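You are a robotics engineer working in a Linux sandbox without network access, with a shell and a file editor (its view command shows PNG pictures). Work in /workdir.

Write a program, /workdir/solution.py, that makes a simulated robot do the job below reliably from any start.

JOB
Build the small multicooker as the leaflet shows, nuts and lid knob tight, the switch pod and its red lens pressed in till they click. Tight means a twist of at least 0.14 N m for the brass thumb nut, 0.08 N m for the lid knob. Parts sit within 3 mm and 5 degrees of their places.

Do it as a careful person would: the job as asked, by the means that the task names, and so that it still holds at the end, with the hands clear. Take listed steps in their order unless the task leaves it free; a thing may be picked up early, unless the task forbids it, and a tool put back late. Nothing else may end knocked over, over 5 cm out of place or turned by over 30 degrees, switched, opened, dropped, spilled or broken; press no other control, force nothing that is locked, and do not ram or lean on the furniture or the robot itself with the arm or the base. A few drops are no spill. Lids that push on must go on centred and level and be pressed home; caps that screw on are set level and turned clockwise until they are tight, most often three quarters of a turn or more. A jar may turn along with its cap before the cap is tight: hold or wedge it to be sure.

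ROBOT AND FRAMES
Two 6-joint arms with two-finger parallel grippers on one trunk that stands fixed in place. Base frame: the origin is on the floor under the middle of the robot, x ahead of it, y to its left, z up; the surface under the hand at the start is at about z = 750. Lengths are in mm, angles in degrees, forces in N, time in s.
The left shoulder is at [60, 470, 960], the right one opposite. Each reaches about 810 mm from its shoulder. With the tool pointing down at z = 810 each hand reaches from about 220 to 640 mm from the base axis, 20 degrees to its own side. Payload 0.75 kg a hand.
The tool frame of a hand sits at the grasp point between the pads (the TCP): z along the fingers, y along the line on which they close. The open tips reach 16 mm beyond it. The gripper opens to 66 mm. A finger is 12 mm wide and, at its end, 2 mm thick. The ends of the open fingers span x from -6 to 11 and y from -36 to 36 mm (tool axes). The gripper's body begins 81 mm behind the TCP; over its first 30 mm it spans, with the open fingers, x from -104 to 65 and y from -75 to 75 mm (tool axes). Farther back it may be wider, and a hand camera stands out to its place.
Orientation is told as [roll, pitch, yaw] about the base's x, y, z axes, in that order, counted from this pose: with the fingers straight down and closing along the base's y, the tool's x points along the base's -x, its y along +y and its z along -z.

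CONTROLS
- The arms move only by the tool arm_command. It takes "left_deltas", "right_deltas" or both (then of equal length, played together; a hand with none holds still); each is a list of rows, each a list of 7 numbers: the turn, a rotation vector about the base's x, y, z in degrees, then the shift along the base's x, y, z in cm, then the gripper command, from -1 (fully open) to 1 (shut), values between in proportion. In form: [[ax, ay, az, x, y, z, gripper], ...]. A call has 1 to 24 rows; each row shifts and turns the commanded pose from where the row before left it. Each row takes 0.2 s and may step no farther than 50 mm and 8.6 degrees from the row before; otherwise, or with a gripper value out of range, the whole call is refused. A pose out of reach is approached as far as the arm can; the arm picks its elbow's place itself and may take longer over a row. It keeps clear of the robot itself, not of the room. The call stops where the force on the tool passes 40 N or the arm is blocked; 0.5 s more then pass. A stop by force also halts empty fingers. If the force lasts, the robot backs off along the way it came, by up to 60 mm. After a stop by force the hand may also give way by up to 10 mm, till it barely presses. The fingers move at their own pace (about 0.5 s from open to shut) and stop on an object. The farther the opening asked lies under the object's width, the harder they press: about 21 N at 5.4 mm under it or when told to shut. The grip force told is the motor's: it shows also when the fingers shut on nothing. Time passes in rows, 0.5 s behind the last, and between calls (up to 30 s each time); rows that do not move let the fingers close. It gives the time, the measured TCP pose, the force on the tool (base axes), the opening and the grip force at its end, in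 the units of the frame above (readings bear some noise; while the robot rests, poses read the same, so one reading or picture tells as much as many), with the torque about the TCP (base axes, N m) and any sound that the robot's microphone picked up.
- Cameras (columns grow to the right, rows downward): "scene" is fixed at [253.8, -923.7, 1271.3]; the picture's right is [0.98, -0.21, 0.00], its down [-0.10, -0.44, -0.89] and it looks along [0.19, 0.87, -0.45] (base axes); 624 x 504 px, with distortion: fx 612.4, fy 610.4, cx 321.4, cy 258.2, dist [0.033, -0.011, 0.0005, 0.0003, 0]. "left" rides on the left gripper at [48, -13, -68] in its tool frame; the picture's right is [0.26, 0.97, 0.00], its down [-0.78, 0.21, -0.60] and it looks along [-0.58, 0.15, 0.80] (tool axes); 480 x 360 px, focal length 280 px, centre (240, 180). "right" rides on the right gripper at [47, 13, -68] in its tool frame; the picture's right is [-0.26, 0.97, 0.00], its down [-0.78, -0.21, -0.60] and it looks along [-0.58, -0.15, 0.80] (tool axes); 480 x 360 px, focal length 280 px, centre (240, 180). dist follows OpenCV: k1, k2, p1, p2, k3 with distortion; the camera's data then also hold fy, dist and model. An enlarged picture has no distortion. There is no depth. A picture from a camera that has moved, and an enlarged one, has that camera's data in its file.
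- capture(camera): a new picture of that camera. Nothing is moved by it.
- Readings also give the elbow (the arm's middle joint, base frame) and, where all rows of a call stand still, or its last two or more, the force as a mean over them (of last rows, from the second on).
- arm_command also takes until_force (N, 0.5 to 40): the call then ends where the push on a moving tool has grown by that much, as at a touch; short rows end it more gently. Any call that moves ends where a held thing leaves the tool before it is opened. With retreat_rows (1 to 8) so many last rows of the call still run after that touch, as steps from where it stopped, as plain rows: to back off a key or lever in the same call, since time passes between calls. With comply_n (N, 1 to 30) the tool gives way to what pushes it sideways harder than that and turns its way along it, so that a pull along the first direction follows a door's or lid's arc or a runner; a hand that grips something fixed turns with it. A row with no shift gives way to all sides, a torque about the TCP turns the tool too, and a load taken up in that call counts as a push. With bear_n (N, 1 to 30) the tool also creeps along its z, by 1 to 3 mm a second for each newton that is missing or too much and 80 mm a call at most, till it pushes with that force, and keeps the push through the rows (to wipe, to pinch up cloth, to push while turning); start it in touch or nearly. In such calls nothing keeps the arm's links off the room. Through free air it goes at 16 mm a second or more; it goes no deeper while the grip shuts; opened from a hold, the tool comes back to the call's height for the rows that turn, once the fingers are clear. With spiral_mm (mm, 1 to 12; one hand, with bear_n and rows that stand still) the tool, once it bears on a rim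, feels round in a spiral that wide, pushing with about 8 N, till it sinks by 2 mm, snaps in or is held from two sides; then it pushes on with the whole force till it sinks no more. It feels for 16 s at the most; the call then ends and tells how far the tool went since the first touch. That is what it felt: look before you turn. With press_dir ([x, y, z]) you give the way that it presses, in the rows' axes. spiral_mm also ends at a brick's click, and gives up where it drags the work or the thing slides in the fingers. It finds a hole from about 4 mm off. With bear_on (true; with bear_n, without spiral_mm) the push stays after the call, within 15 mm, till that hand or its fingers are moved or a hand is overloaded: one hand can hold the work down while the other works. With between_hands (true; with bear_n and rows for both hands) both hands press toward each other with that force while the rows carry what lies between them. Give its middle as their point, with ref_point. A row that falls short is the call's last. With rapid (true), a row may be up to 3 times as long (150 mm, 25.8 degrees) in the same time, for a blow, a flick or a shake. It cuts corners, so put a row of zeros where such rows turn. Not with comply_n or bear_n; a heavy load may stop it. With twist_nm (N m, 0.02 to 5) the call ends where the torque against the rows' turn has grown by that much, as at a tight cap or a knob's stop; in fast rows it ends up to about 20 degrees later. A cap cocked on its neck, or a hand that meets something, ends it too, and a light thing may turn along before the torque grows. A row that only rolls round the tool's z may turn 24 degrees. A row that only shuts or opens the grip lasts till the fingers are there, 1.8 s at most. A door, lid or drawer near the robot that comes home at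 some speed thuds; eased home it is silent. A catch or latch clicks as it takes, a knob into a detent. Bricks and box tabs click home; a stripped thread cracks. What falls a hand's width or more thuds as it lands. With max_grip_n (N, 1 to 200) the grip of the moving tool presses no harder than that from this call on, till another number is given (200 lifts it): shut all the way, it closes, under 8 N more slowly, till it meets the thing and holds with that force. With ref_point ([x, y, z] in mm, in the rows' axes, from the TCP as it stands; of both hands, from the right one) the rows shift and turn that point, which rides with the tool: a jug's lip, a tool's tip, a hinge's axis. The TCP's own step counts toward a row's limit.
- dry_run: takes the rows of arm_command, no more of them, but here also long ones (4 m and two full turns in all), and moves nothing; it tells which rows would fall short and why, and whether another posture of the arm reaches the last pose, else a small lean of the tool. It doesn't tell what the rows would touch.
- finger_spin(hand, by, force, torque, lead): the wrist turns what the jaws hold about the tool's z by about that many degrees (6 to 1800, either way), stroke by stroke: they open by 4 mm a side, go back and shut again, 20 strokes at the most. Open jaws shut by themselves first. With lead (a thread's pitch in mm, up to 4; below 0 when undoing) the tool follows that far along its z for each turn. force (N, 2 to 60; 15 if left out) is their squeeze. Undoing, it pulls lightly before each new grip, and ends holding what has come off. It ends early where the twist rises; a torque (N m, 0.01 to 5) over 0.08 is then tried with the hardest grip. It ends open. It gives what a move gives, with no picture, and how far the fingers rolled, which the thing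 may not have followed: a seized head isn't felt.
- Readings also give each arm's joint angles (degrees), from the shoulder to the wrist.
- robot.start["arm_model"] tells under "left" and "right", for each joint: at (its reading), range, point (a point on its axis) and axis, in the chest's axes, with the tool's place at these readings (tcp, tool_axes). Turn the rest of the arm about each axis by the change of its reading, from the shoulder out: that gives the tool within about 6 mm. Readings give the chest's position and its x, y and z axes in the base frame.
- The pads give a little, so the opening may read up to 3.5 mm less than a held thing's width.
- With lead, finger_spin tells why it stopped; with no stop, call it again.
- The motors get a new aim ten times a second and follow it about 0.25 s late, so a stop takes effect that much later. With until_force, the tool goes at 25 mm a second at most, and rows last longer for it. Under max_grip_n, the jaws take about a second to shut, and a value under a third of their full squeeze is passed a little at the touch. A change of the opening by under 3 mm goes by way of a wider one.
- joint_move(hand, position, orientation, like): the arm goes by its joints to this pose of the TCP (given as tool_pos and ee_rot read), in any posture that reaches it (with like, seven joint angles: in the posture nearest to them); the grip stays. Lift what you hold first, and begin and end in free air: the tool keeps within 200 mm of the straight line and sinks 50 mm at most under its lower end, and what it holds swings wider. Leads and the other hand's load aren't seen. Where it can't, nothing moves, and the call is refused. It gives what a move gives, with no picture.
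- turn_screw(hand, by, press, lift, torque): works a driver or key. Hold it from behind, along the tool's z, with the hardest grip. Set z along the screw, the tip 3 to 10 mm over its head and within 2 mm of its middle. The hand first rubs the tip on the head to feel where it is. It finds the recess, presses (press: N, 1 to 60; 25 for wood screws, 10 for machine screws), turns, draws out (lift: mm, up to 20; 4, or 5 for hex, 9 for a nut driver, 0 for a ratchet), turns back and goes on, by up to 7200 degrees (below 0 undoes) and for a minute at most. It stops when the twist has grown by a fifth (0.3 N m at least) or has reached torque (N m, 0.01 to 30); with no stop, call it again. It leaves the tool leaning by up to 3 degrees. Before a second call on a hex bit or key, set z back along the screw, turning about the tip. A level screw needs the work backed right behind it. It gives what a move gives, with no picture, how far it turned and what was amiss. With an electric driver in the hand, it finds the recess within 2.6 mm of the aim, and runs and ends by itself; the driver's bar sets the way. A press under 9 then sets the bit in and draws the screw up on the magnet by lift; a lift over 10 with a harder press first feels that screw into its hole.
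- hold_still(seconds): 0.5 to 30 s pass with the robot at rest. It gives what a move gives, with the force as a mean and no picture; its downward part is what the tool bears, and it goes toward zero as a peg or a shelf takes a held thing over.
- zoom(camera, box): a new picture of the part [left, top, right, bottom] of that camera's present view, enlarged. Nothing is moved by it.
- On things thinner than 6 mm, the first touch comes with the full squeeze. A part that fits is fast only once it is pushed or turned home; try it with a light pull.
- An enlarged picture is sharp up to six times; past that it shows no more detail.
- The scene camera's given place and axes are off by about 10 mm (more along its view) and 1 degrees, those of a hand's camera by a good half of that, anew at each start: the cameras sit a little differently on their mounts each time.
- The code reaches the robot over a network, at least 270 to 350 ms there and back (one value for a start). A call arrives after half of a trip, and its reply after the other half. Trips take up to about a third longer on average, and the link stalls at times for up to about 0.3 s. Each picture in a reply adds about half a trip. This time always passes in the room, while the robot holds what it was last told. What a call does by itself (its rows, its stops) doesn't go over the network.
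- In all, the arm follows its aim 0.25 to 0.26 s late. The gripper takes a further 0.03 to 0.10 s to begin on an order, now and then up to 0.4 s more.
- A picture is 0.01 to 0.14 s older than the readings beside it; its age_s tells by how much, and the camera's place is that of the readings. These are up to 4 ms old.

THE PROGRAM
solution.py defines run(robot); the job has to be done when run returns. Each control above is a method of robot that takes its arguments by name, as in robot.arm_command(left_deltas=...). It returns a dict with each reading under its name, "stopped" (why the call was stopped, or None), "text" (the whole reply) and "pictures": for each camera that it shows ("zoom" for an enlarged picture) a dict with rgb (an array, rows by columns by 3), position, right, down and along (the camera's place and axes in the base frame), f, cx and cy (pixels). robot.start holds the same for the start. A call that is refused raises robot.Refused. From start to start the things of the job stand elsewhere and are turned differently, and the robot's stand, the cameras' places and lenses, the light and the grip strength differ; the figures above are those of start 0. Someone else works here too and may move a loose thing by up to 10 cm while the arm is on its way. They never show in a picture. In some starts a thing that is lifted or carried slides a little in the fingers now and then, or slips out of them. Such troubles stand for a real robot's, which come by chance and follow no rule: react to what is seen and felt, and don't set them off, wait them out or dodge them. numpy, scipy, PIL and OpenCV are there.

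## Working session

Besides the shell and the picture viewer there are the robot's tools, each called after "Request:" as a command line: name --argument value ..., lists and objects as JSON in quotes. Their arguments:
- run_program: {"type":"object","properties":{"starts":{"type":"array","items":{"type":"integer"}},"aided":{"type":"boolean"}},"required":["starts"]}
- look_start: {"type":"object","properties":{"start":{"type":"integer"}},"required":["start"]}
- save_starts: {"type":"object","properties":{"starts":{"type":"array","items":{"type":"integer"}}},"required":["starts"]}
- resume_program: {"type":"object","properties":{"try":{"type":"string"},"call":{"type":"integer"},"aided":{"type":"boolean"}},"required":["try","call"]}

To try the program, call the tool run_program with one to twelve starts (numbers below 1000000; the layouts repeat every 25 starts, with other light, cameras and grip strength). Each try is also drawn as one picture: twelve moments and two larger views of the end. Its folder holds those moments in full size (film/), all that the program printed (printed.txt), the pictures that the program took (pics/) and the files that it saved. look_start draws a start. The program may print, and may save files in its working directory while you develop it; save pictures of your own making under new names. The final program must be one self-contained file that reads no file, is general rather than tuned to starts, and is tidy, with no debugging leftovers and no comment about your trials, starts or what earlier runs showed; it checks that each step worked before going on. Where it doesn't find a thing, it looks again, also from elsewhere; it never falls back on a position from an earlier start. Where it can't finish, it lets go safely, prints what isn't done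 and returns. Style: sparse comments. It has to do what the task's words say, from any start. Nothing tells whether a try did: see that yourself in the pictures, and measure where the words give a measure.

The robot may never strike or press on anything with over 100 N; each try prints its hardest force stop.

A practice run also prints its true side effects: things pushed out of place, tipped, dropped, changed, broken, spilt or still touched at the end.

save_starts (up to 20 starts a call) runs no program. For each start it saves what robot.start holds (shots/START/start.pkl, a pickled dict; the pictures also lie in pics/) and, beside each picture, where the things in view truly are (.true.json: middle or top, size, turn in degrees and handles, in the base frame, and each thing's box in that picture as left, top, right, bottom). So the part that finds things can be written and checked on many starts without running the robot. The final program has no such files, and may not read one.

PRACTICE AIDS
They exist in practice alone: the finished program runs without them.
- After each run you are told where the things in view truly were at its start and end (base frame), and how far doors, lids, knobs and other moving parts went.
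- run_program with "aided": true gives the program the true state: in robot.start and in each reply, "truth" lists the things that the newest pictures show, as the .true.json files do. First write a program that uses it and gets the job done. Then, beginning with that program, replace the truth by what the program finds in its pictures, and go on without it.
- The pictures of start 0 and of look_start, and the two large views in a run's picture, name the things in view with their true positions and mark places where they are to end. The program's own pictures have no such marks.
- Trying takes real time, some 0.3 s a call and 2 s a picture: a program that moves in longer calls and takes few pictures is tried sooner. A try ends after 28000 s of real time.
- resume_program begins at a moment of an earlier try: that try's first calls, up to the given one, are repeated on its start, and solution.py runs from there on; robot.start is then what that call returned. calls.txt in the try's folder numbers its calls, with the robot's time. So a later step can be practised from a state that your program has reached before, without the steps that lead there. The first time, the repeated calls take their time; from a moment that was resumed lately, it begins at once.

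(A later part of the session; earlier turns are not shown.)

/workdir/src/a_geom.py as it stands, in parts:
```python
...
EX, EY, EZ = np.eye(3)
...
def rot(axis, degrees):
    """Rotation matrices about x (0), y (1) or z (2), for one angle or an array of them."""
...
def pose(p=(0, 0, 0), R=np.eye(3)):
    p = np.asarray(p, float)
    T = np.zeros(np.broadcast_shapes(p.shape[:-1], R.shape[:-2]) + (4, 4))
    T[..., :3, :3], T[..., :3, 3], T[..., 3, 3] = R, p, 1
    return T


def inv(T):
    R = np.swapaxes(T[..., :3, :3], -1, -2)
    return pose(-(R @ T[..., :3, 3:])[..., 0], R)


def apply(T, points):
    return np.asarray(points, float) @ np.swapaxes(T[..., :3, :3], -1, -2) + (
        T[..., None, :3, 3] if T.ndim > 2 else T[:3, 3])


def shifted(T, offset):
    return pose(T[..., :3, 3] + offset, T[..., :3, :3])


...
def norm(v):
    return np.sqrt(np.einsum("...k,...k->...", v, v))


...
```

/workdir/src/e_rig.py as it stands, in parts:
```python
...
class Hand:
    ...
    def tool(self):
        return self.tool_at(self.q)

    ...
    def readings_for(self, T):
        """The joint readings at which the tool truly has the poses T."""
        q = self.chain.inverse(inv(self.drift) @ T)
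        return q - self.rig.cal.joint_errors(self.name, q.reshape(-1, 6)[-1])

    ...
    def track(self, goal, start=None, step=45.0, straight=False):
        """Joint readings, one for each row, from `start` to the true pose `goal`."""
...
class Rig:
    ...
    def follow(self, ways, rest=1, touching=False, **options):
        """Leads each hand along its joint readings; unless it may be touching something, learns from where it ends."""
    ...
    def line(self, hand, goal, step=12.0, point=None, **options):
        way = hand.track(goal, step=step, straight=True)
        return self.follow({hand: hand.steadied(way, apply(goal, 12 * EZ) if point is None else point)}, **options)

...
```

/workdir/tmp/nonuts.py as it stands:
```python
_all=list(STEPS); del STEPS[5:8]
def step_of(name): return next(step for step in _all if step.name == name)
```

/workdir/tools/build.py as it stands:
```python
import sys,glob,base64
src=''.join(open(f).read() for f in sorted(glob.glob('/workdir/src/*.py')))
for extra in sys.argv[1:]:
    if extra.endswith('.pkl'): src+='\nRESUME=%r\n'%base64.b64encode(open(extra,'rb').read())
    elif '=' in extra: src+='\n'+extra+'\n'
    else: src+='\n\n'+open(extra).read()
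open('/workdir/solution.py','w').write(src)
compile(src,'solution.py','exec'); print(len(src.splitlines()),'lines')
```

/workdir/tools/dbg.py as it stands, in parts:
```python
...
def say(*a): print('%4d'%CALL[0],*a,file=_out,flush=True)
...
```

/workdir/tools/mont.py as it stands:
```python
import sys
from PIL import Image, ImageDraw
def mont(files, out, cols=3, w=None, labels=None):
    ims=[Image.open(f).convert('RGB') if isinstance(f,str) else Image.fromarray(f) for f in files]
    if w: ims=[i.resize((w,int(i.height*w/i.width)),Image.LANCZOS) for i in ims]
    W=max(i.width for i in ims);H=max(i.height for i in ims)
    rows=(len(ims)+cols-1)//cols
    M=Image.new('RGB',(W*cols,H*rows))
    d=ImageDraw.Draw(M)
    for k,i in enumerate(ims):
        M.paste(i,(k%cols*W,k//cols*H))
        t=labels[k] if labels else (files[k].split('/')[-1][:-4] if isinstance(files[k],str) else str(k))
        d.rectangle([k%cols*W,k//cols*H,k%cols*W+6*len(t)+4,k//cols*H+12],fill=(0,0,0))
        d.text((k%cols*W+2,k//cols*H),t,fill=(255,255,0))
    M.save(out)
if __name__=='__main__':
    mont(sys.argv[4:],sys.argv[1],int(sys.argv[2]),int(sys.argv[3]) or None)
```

View /workdir/tmp/m.png

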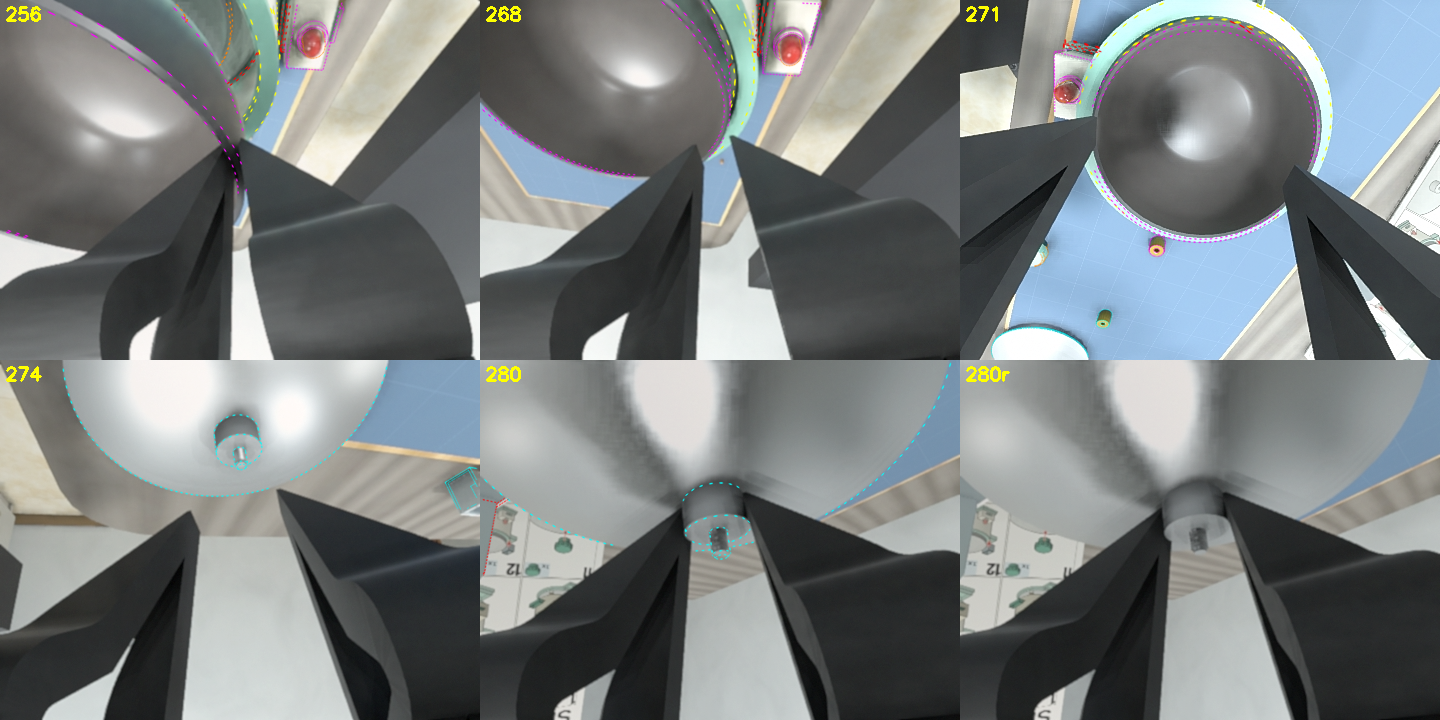

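```bash
cd /workdir && cat > tmp/lidlook.py <<'E'
def main(job):
    hand=job.hands[1]; thing=hand.held; P=np.array([400,-200,1000.])
    def go(R):
        G=pose(P,R@(hand.tool@hand.hold)[:3,:3])@inv(hand.hold); say(hand.readings_for(G)); job.rig.follow({hand:hand.track(G)},rest=2)
    job.line(hand,shifted(hand.tool,40*EZ),20.)
    go(np.eye(3))
    for k in range(2):
        go(rot(0,-17))
        pic=job.rig.robot.start['pictures']['scene'] if 0 else job.rig.robot.capture(camera='scene')['pictures']['scene']
        C=pose(pic['position'],np.array([pic['right'],pic['down'],pic['along']]).T); p=apply(inv(C),P+10*EZ); uv=p[:2]/p[2]*pic['f']+[pic['cx'],pic['cy']]
        job.rig.robot.zoom(camera='scene',box=[float(x) for x in (uv[0]-78,uv[1]-63,uv[0]+78,uv[1]+63)]); say(norm(p),hand.tool@hand.hold)
E
python tools/build.py tools/dbg.py STRICT=0 runs/030_start0/state_280.pkl tmp/nonuts.py tmp/lidlook.py
```

```text
2323 lines
```

Request:
resume_program --try "030_start0" --call 280

```text
start 0: the program ran to its end; ended at 605 s after 12 calls; force stops 0; side effects: none; picture: runs/031_start0/film.png
truly, at the start (base frame, mm): ceramic spacer middle [336.0, 174.0, 769.0], turned -58.0 degrees; ceramic spacer middle [300.0, 142.0, 769.0], turned -96.0 degrees; ceramic spacer middle [590.0, 161.0, 769.0], turned 115.0 degrees; coil spring middle [495.0, 175.0, 770.0], turned 6.0 degrees; heating plate middle [348.0, 380.0, 769.0], turned -90.0 degrees; round thermostat middle [387.0, 153.0, 774.0], turned 61.0 degrees; cooker shell middle [535.0, 332.0, 806.0], turned -90.0 degrees; small black pot middle [557.0, -160.0, 800.0], turned -166.0 degrees; steel lid middle [337.0, -390.0, 782.0], turned -115.0 degrees; drip cup middle [594.0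, -439.0, 768.0], turned -92.0 degrees; paddle holder middle [613.0, -385.0, 785.0], turned -19.0 degrees; rice paddle middle [593.0, 29.0, 829.0], turned -90.0 degrees; brass thumb nut middle [430.0, -95.0, 771.0], turned 12.0 degrees; brass thumb nut middle [288.0, 22.0, 771.0], turned -64.0 degrees; brass thumb nut middle [406.0, -258.0, 771.0], turned 176.0 degrees; switch pod middle [596.0, -304.0, 785.0], turned -12.0 degrees
truly, at the end (base frame, mm): ceramic spacer middle [385.0, 24.0, 789.0], turned -109.0 degrees; heating plate middle [403.0, 74.0, 803.0], turned 161.0 degrees; cooker shell middle [407.0, 89.0, 826.0], turned -78.0 degrees; small black pot middle [407.0, 91.0, 848.0], turned -114.0 degrees; steel lid middle [339.0, -389.0, 782.0], turned -115.0 degrees; drip cup middle [594.0, -439.0, 768.0], turned -92.0 degrees; paddle holder middle [613.0, -385.0, 785.0], turned -19.0 degrees; rice paddle middle [593.0, 29.0, 829.0], turned -90.0 degrees; brass thumb nut middle [430.0, -95.0, 771.0], turned 12.0 degrees; brass thumb nut middle [406.0, -258.0, 771.0], turned 176.0 degrees; switch pod middle [298.0, 67.0, 797.0], turned -80.0 degrees; pilot lens middle [301.0, 67.0, 825.0], turned -74.0 degrees; lid knob middle [290.0, -157.0, 774.0], turned 53.0 degrees
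done 10 calls 292 t=604 cpu=3 wall=30
```

```bash
cd /workdir && cat runs/031_start0/trace.txt; python tools/mont.py tmp/m.png 2 624 runs/031_start0/pics/*zoom.png; cat runs/031_start0/pics/*zoom.json | head -c 600
```

```text
 281 [  36.    37.4   42.4    6.2  127.8 -173.5]
 284 [ 45.6  30.8  53.3 -12.  111.3 -40.8]
 288 783.1828990327061 [[   0.9   -0.1    0.5  219.8]
 [   0.     1.     0.2 -459.8]
 [  -0.5   -0.2    0.9  978. ]
 [   0.     0.     0.     1. ]]
 288 [ 50.6  61.8  11.6 -53.9 147.8  58.4]
 292 783.1828990327061 [[  -0.3    0.9   -0.2  227. ]
 [  -0.9   -0.2    0.5 -564.7]
 [   0.4    0.3    0.9 1026.6]
 [   0.     0.     0.     1. ]]
 292 ===== end t=604 cpu=3 wall=30
{"position": [253.8, -923.7, 1271.3], "right": [0.9777, -0.2101, 0.0], "down": [-0.0951, -0.4427, -0.8916], "along": [0.1873, 0.8717, -0.4528], "f": 2440.1, "cx": 340.6, "cy": 570.3, "age_s": 0.089}{"position": [253.8, -923.7, 1271.3], "right": [0.9777, -0.2101, 0.0], "down": [-0.0951, -0.4427, -0.8916], "along": [0.1873, 0.8717, -0.4528], "f": 2440.1, "cx": 340.6, "cy": 570.3, "age_s": 0.082}
```

View /workdir/tmp/m.png

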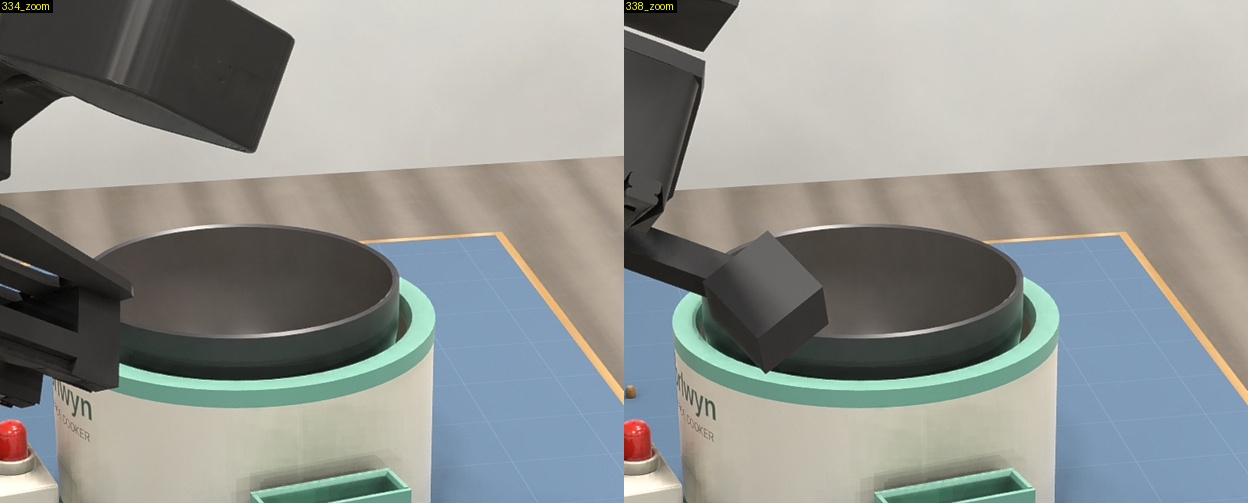

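```bash
cd /workdir && tail -22 runs/031_start0/calls.txt; tail -8 runs/030_start0/calls.txt; cat runs/031_start0/printed.txt
```

```text
271 550.0 s capture
272 557.5 s arm_command
273 562.7 s arm_command
274 563.0 s capture
275 564.8 s arm_command
276 566.5 s arm_command
277 567.8 s arm_command
278 570.4 s arm_command
279 572.0 s arm_command
280 572.4 s capture
281 577.2 s arm_command
282 579.6 s arm_command
283 585.3 s arm_command
284 589.4 s arm_command
285 595.1 s arm_command
286 596.2 s arm_command
287 596.5 s capture
288 597.2 s zoom
289 602.5 s arm_command
290 603.6 s arm_command
291 603.9 s capture
292 604.5 s zoom
273 562.9 s arm_command
274 563.2 s capture
275 565.1 s arm_command
276 566.8 s arm_command
277 568.1 s arm_command
278 574.0 s arm_command
279 575.6 s arm_command
280 576.0 s capture
done 10 calls 292 t=604 cpu=3 wall=30
```

View /workdir/runs/031_start0/film.png

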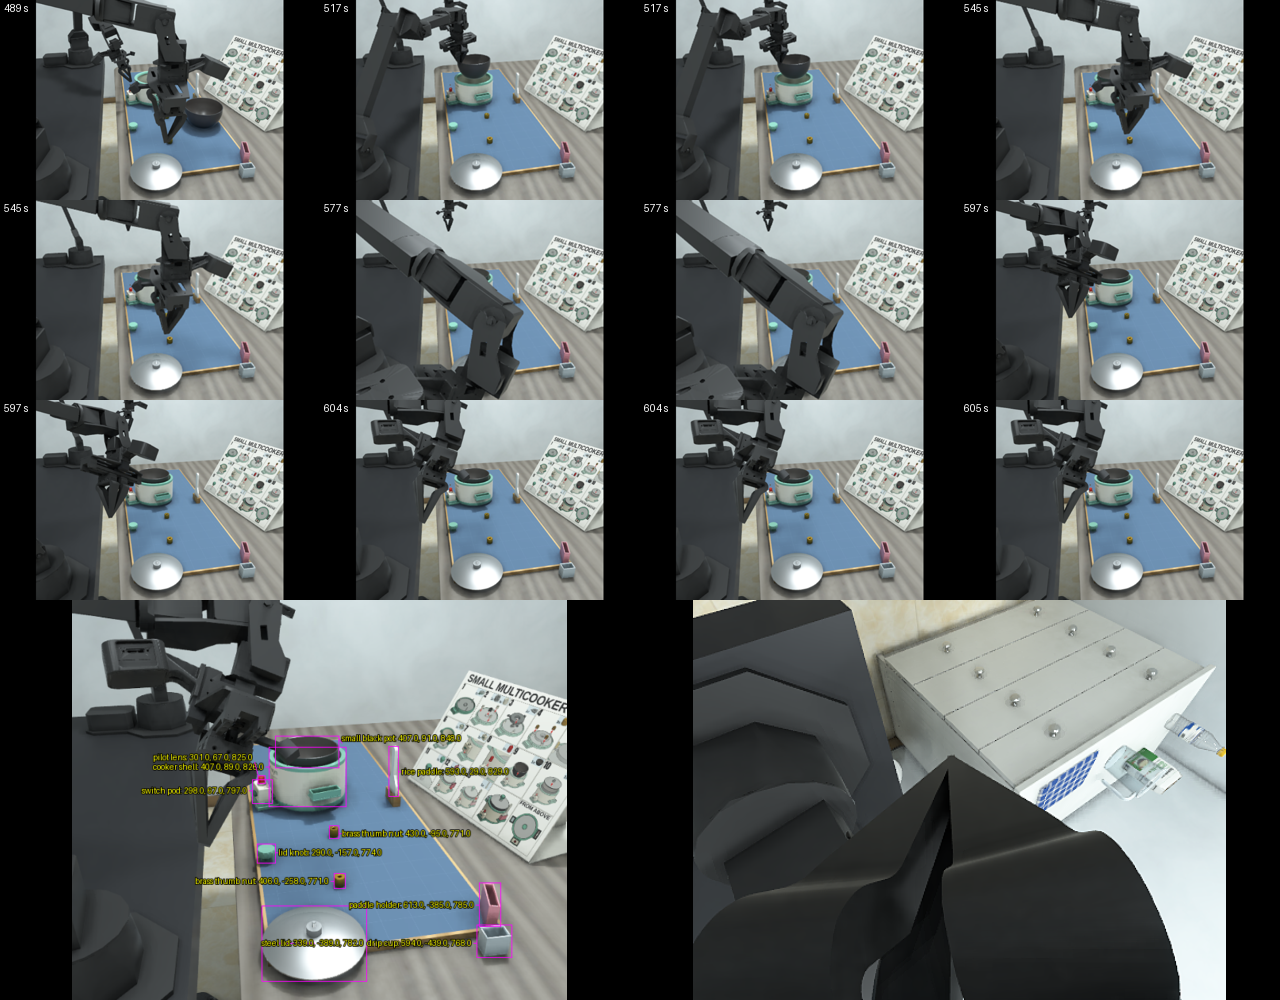

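```bash
cd /workdir && grep -h -E "confirm .* False|STOPPED|Setback|SOUND" runs/*/trace.txt | sed -e 's/^ *[0-9]* //' | cut -c1-150 | sort | uniq -c | sort -rn | head -40; sed -n 20,145p src/a_geom.py | grep -E "^def |^class |    def " 
```

```text
     10 ## Setback: no hand can take the paddle to its place
      8 ## Setback: the spacer does not go in
      3 SOUND ['heard: snap']
      3 ## Setback: the spacer is not on its seat
      2 STOPPED arm_command stopped in row 3 (left hand): the torque grew by the amount asked; the commanded pose is now the measured one
      2 ## Setback: the pot does not go in
      2 ## Setback: the base does not show
      2 ## Setback: no hand can get at the spacer
      1 confirm spacer False [-39.7  78.1 -22.3 208.5  58.7 -26.2] tilt 87 drift [ 0.  -0.  -0.  -0.   0.2 -0.2]
      1 confirm spacer False [-16.7 110.7 105.4 221.  254.5 -25.9] tilt 90 drift [ 0.1 -0.  -0.   0.1  0.5 -0.2]
      1 confirm spacer False [ 86.3  28.6 -20.2 218.2  46.7 -26.1] tilt 90 drift [ 0.1 -0.   0.  -0.   0.  -0.1]
      1 confirm base False [ 0.  -0.2 -0.   0.8  0.2  4.9] tilt 0 drift [0. 0. 0. 0. 0. 0.]
      1 STOPPED finger_spin the twist at the wrist rose to the torque asked for
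      1 STOPPED finger_spin the arm has no room for the strokes
      1 STOPPED arm_command stopped in row 9 (left hand): the held thing left the tool; the commanded pose is now the measured one
      1 STOPPED arm_command stopped in row 7 (left hand): the torque grew by the amount asked; the commanded pose is now the measured one
      1 STOPPED arm_command stopped in row 4 (left hand): the torque grew by the amount asked; the commanded pose is now the measured one
      1 STOPPED arm_command stopped in row 11 (left hand): the held thing left the tool; the commanded pose is now the measured one
      1 STOPPED arm_command stopped in row 10 (left hand): the held thing left the tool; the commanded pose is now the measured one
      1 STOPPED arm_command stopped in row 1 (left hand): the held thing left the tool; the commanded pose is now the measured one
      1 SOUND ['heard: snap'] snap
      1 SOUND ['heard: pop'] pop
      1 SOUND ['heard: pop']
      1 SOUND 'snap'
      1 ## Setback: the spring does not go in
      1 ## Setback: the nut is not on its seat
      1 ## Setback: the lens is not on its seat
      1 ## Setback: the fingers do not get round the spring
      1 ## Setback: the fingers do not get round the spacer
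      1 ## Setback: the fingers do not get round the base
      1 ## Setback: the cooker does not show
      1 ## Setback: stopped in row 10 (left hand): the held thing left the tool; the commanded pose is now the measured one
def rotvec(degrees):
def turn_of(R):
def turn_to(a, b):
def pose(p=(0, 0, 0), R=np.eye(3)):
def inv(T):
def apply(T, points):
def shifted(T, offset):
def nudged(T, step, pivot=None):
def gap(A, B):
def norm(v):
def unit(v):
def wrap(degrees, period=360.0):
def heading(v):
def tilt_of(T):
def tool_axes(yaw, lean=0.0):
class Chain:
    def __init__(self, side, shoulder):
    def links(self, q):
    def forward(self, q):
    def inverse(self, T):
    def jacobian(self, q, point):
```

```bash
cd /workdir && sed -n 95,201p src/b_calib.py
```

```text
class Calibration:
    """Learns, from the grid, how far the joints and cameras of both arms truly lie from their readings.

    Each arm has six joint offsets, four sags under load and five mount errors; the last two
    values tell where the grid's lines lie.
    """
    PRIOR = np.diag(np.square([0.7, 0.6, 0.6, 2.5, 2.5, 3, 0.1, 0.2, 0.5, 0.5, 0.6, 0.6, 5, 5, 5] * 2 + [40, 40]))
    SLOP = np.diag(np.square([0.17, 0.17, 0.12, 0.6, 0.6, 0.6]))

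    def __init__(self, chains):
        self.chains = chains
        self.x, self.P = np.zeros(32), self.PRIOR

    @staticmethod
    def span(hand):
        return slice(0, 15) if hand == "left" else slice(15, 30)

    def joint_errors(self, hand, q):
        x = self.x[self.span(hand)]
        return x[:6] + np.r_[0, x[6:10], 0] * self.chains[hand].jacobian(q, np.zeros(3))[1]

    def mount(self, hand):
        x = self.x[self.span(hand)]
        return nudged(MOUNTS[hand], np.r_[x[10:12], 0, x[12:]])

    def tool(self, hand, q):
        return self.chains[hand].forward(q + self.joint_errors(hand, q))

    def camera(self, hand, q):
        """The camera's pose at the readings q, and how it depends on the values learnt."""
        tool = self.tool(hand, q)
        camera = tool @ self.mount(hand)
        J, load = self.chains[hand].jacobian(q + self.joint_errors(hand, q), camera[:3, 3])
        H = np.zeros((6, 32))
        H[:, self.span(hand)] = np.c_[J, (J * load)[:, 1:5], np.kron(np.eye(2), tool[:3, :3])[:, [0, 1, 3, 4, 5]]]
        H[3, 30] = H[4, 31] = -1
        return camera, H

    def measure(self, hand, q, picture, slop):
        """The pose that the grid gives the camera, up to whole squares, and its covariance."""
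        camera, H = self.camera(hand, q)
        at, along = grid_marks(picture["rgb"].astype(np.float32))
        rays, line_rays = (np.c_[(uv - [picture["cx"], picture["cy"]]) / picture["f"], np.ones(len(uv))]
                           for uv in (at, at + along))
        fit = fit_grid(rays, line_rays, picture["f"], camera, H @ self.P @ H.T + slop, self.x[30:])
        if fit is None:
            return None
        return (shifted(nudged(camera, fit[0]), np.r_[-self.x[30:], 0]),
                np.linalg.inv(fit[1] + np.diag([0.04] * 3 + [1e-3] * 3)))

    def options(self, hand, q, measured, noise):
        """For each way to count the squares: its cost, the camera's pose and what it would teach."""
        camera, H = self.camera(hand, q)
        step = gap(camera, shifted(measured, np.r_[self.x[30:], 0]))
        step[3:5] = wrap(step[3:5], GRID)
        gate = np.linalg.inv(H @ self.P @ H.T + noise)
        gain = self.P @ H.T @ gate
        steps = [step + np.r_[0, 0, 0, i, j, 0] * GRID for i in (-1, 0, 1) for j in (-1, 0, 1)]
        return sorted(((s @ gate @ s, s, self.x + gain @ s, self.P - gain @ H @ self.P) for s in steps),
                      key=lambda option: option[0])

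    def begin(self, shots):
        """Calibrates from the first pictures (hand, readings, picture), trying how their squares may count."""
        self.x, self.P = np.zeros(32), self.PRIOR
        seen = [(hand, q) + fit for hand, q, picture in shots for fit in [self.measure(hand, q, picture, self.SLOP)] if fit]
        beam = [(0.0, self.x, self.P, [])]
        for hand, q, measured, noise in sorted(seen, key=lambda s: np.trace(s[3])):
            grown = [(cost + 40, x, P, used) for cost, x, P, used in beam]
            for cost, self.x, self.P, used in beam:
                grown += [(cost + c, x, P, used + [(hand, q, measured, noise)])
                          for c, _, x, P in self.options(hand, q, measured, noise + 3 * self.SLOP)[:4]]
            beam = sorted(grown, key=lambda b: b[0])[:30]
        _, self.x, _, used = beam[0]
        for _ in range(3):
            info = np.linalg.inv(self.PRIOR)
            pull = -info @ self.x
            for hand, q, measured, noise in used:
                H, weight = self.camera(hand, q)[1], np.linalg.inv(noise + self.SLOP)
                info += H.T @ weight @ H
                pull += H.T @ weight @ self.options(hand, q, measured, noise + self.SLOP)[0][1]
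            self.P = np.linalg.inv(info)
            self.x = self.x + self.P @ pull
        self.P = self.P - self.P[:, 30:] @ np.linalg.solve(self.P[30:, 30:], self.P[30:])
        return {hand: sum(u[0] == hand for u in used) for hand in self.chains}

    def pin(self, hand, shift):
        """Takes in that the hand's camera sits this far from where it was believed to."""
        H = np.eye(32)[self.span(hand)][12:]
        gain = self.P @ H.T @ np.linalg.inv(H @ self.P @ H.T + 0.04 * np.eye(3))
        self.x, self.P = self.x + gain @ shift, self.P - gain @ H @ self.P

    def locate(self, hand, q, picture, learn):
        """The true pose of the camera that took the picture, or None where too little grid shows."""
        slop = self.SLOP * (1 if learn else 6)
        fit = self.measure(hand, q, picture, slop)
        if fit is None:
            return None
        camera, H = self.camera(hand, q)
        spread = H @ self.P @ H.T + slop
        cost, step, x, P = self.options(hand, q, fit[0], fit[1] + slop)[0]
        if cost > 80:
            return None
        if learn and cost < 30:
            self.x, self.P = x, P
        return nudged(camera, spread @ np.linalg.solve(spread + fit[1], step))
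```

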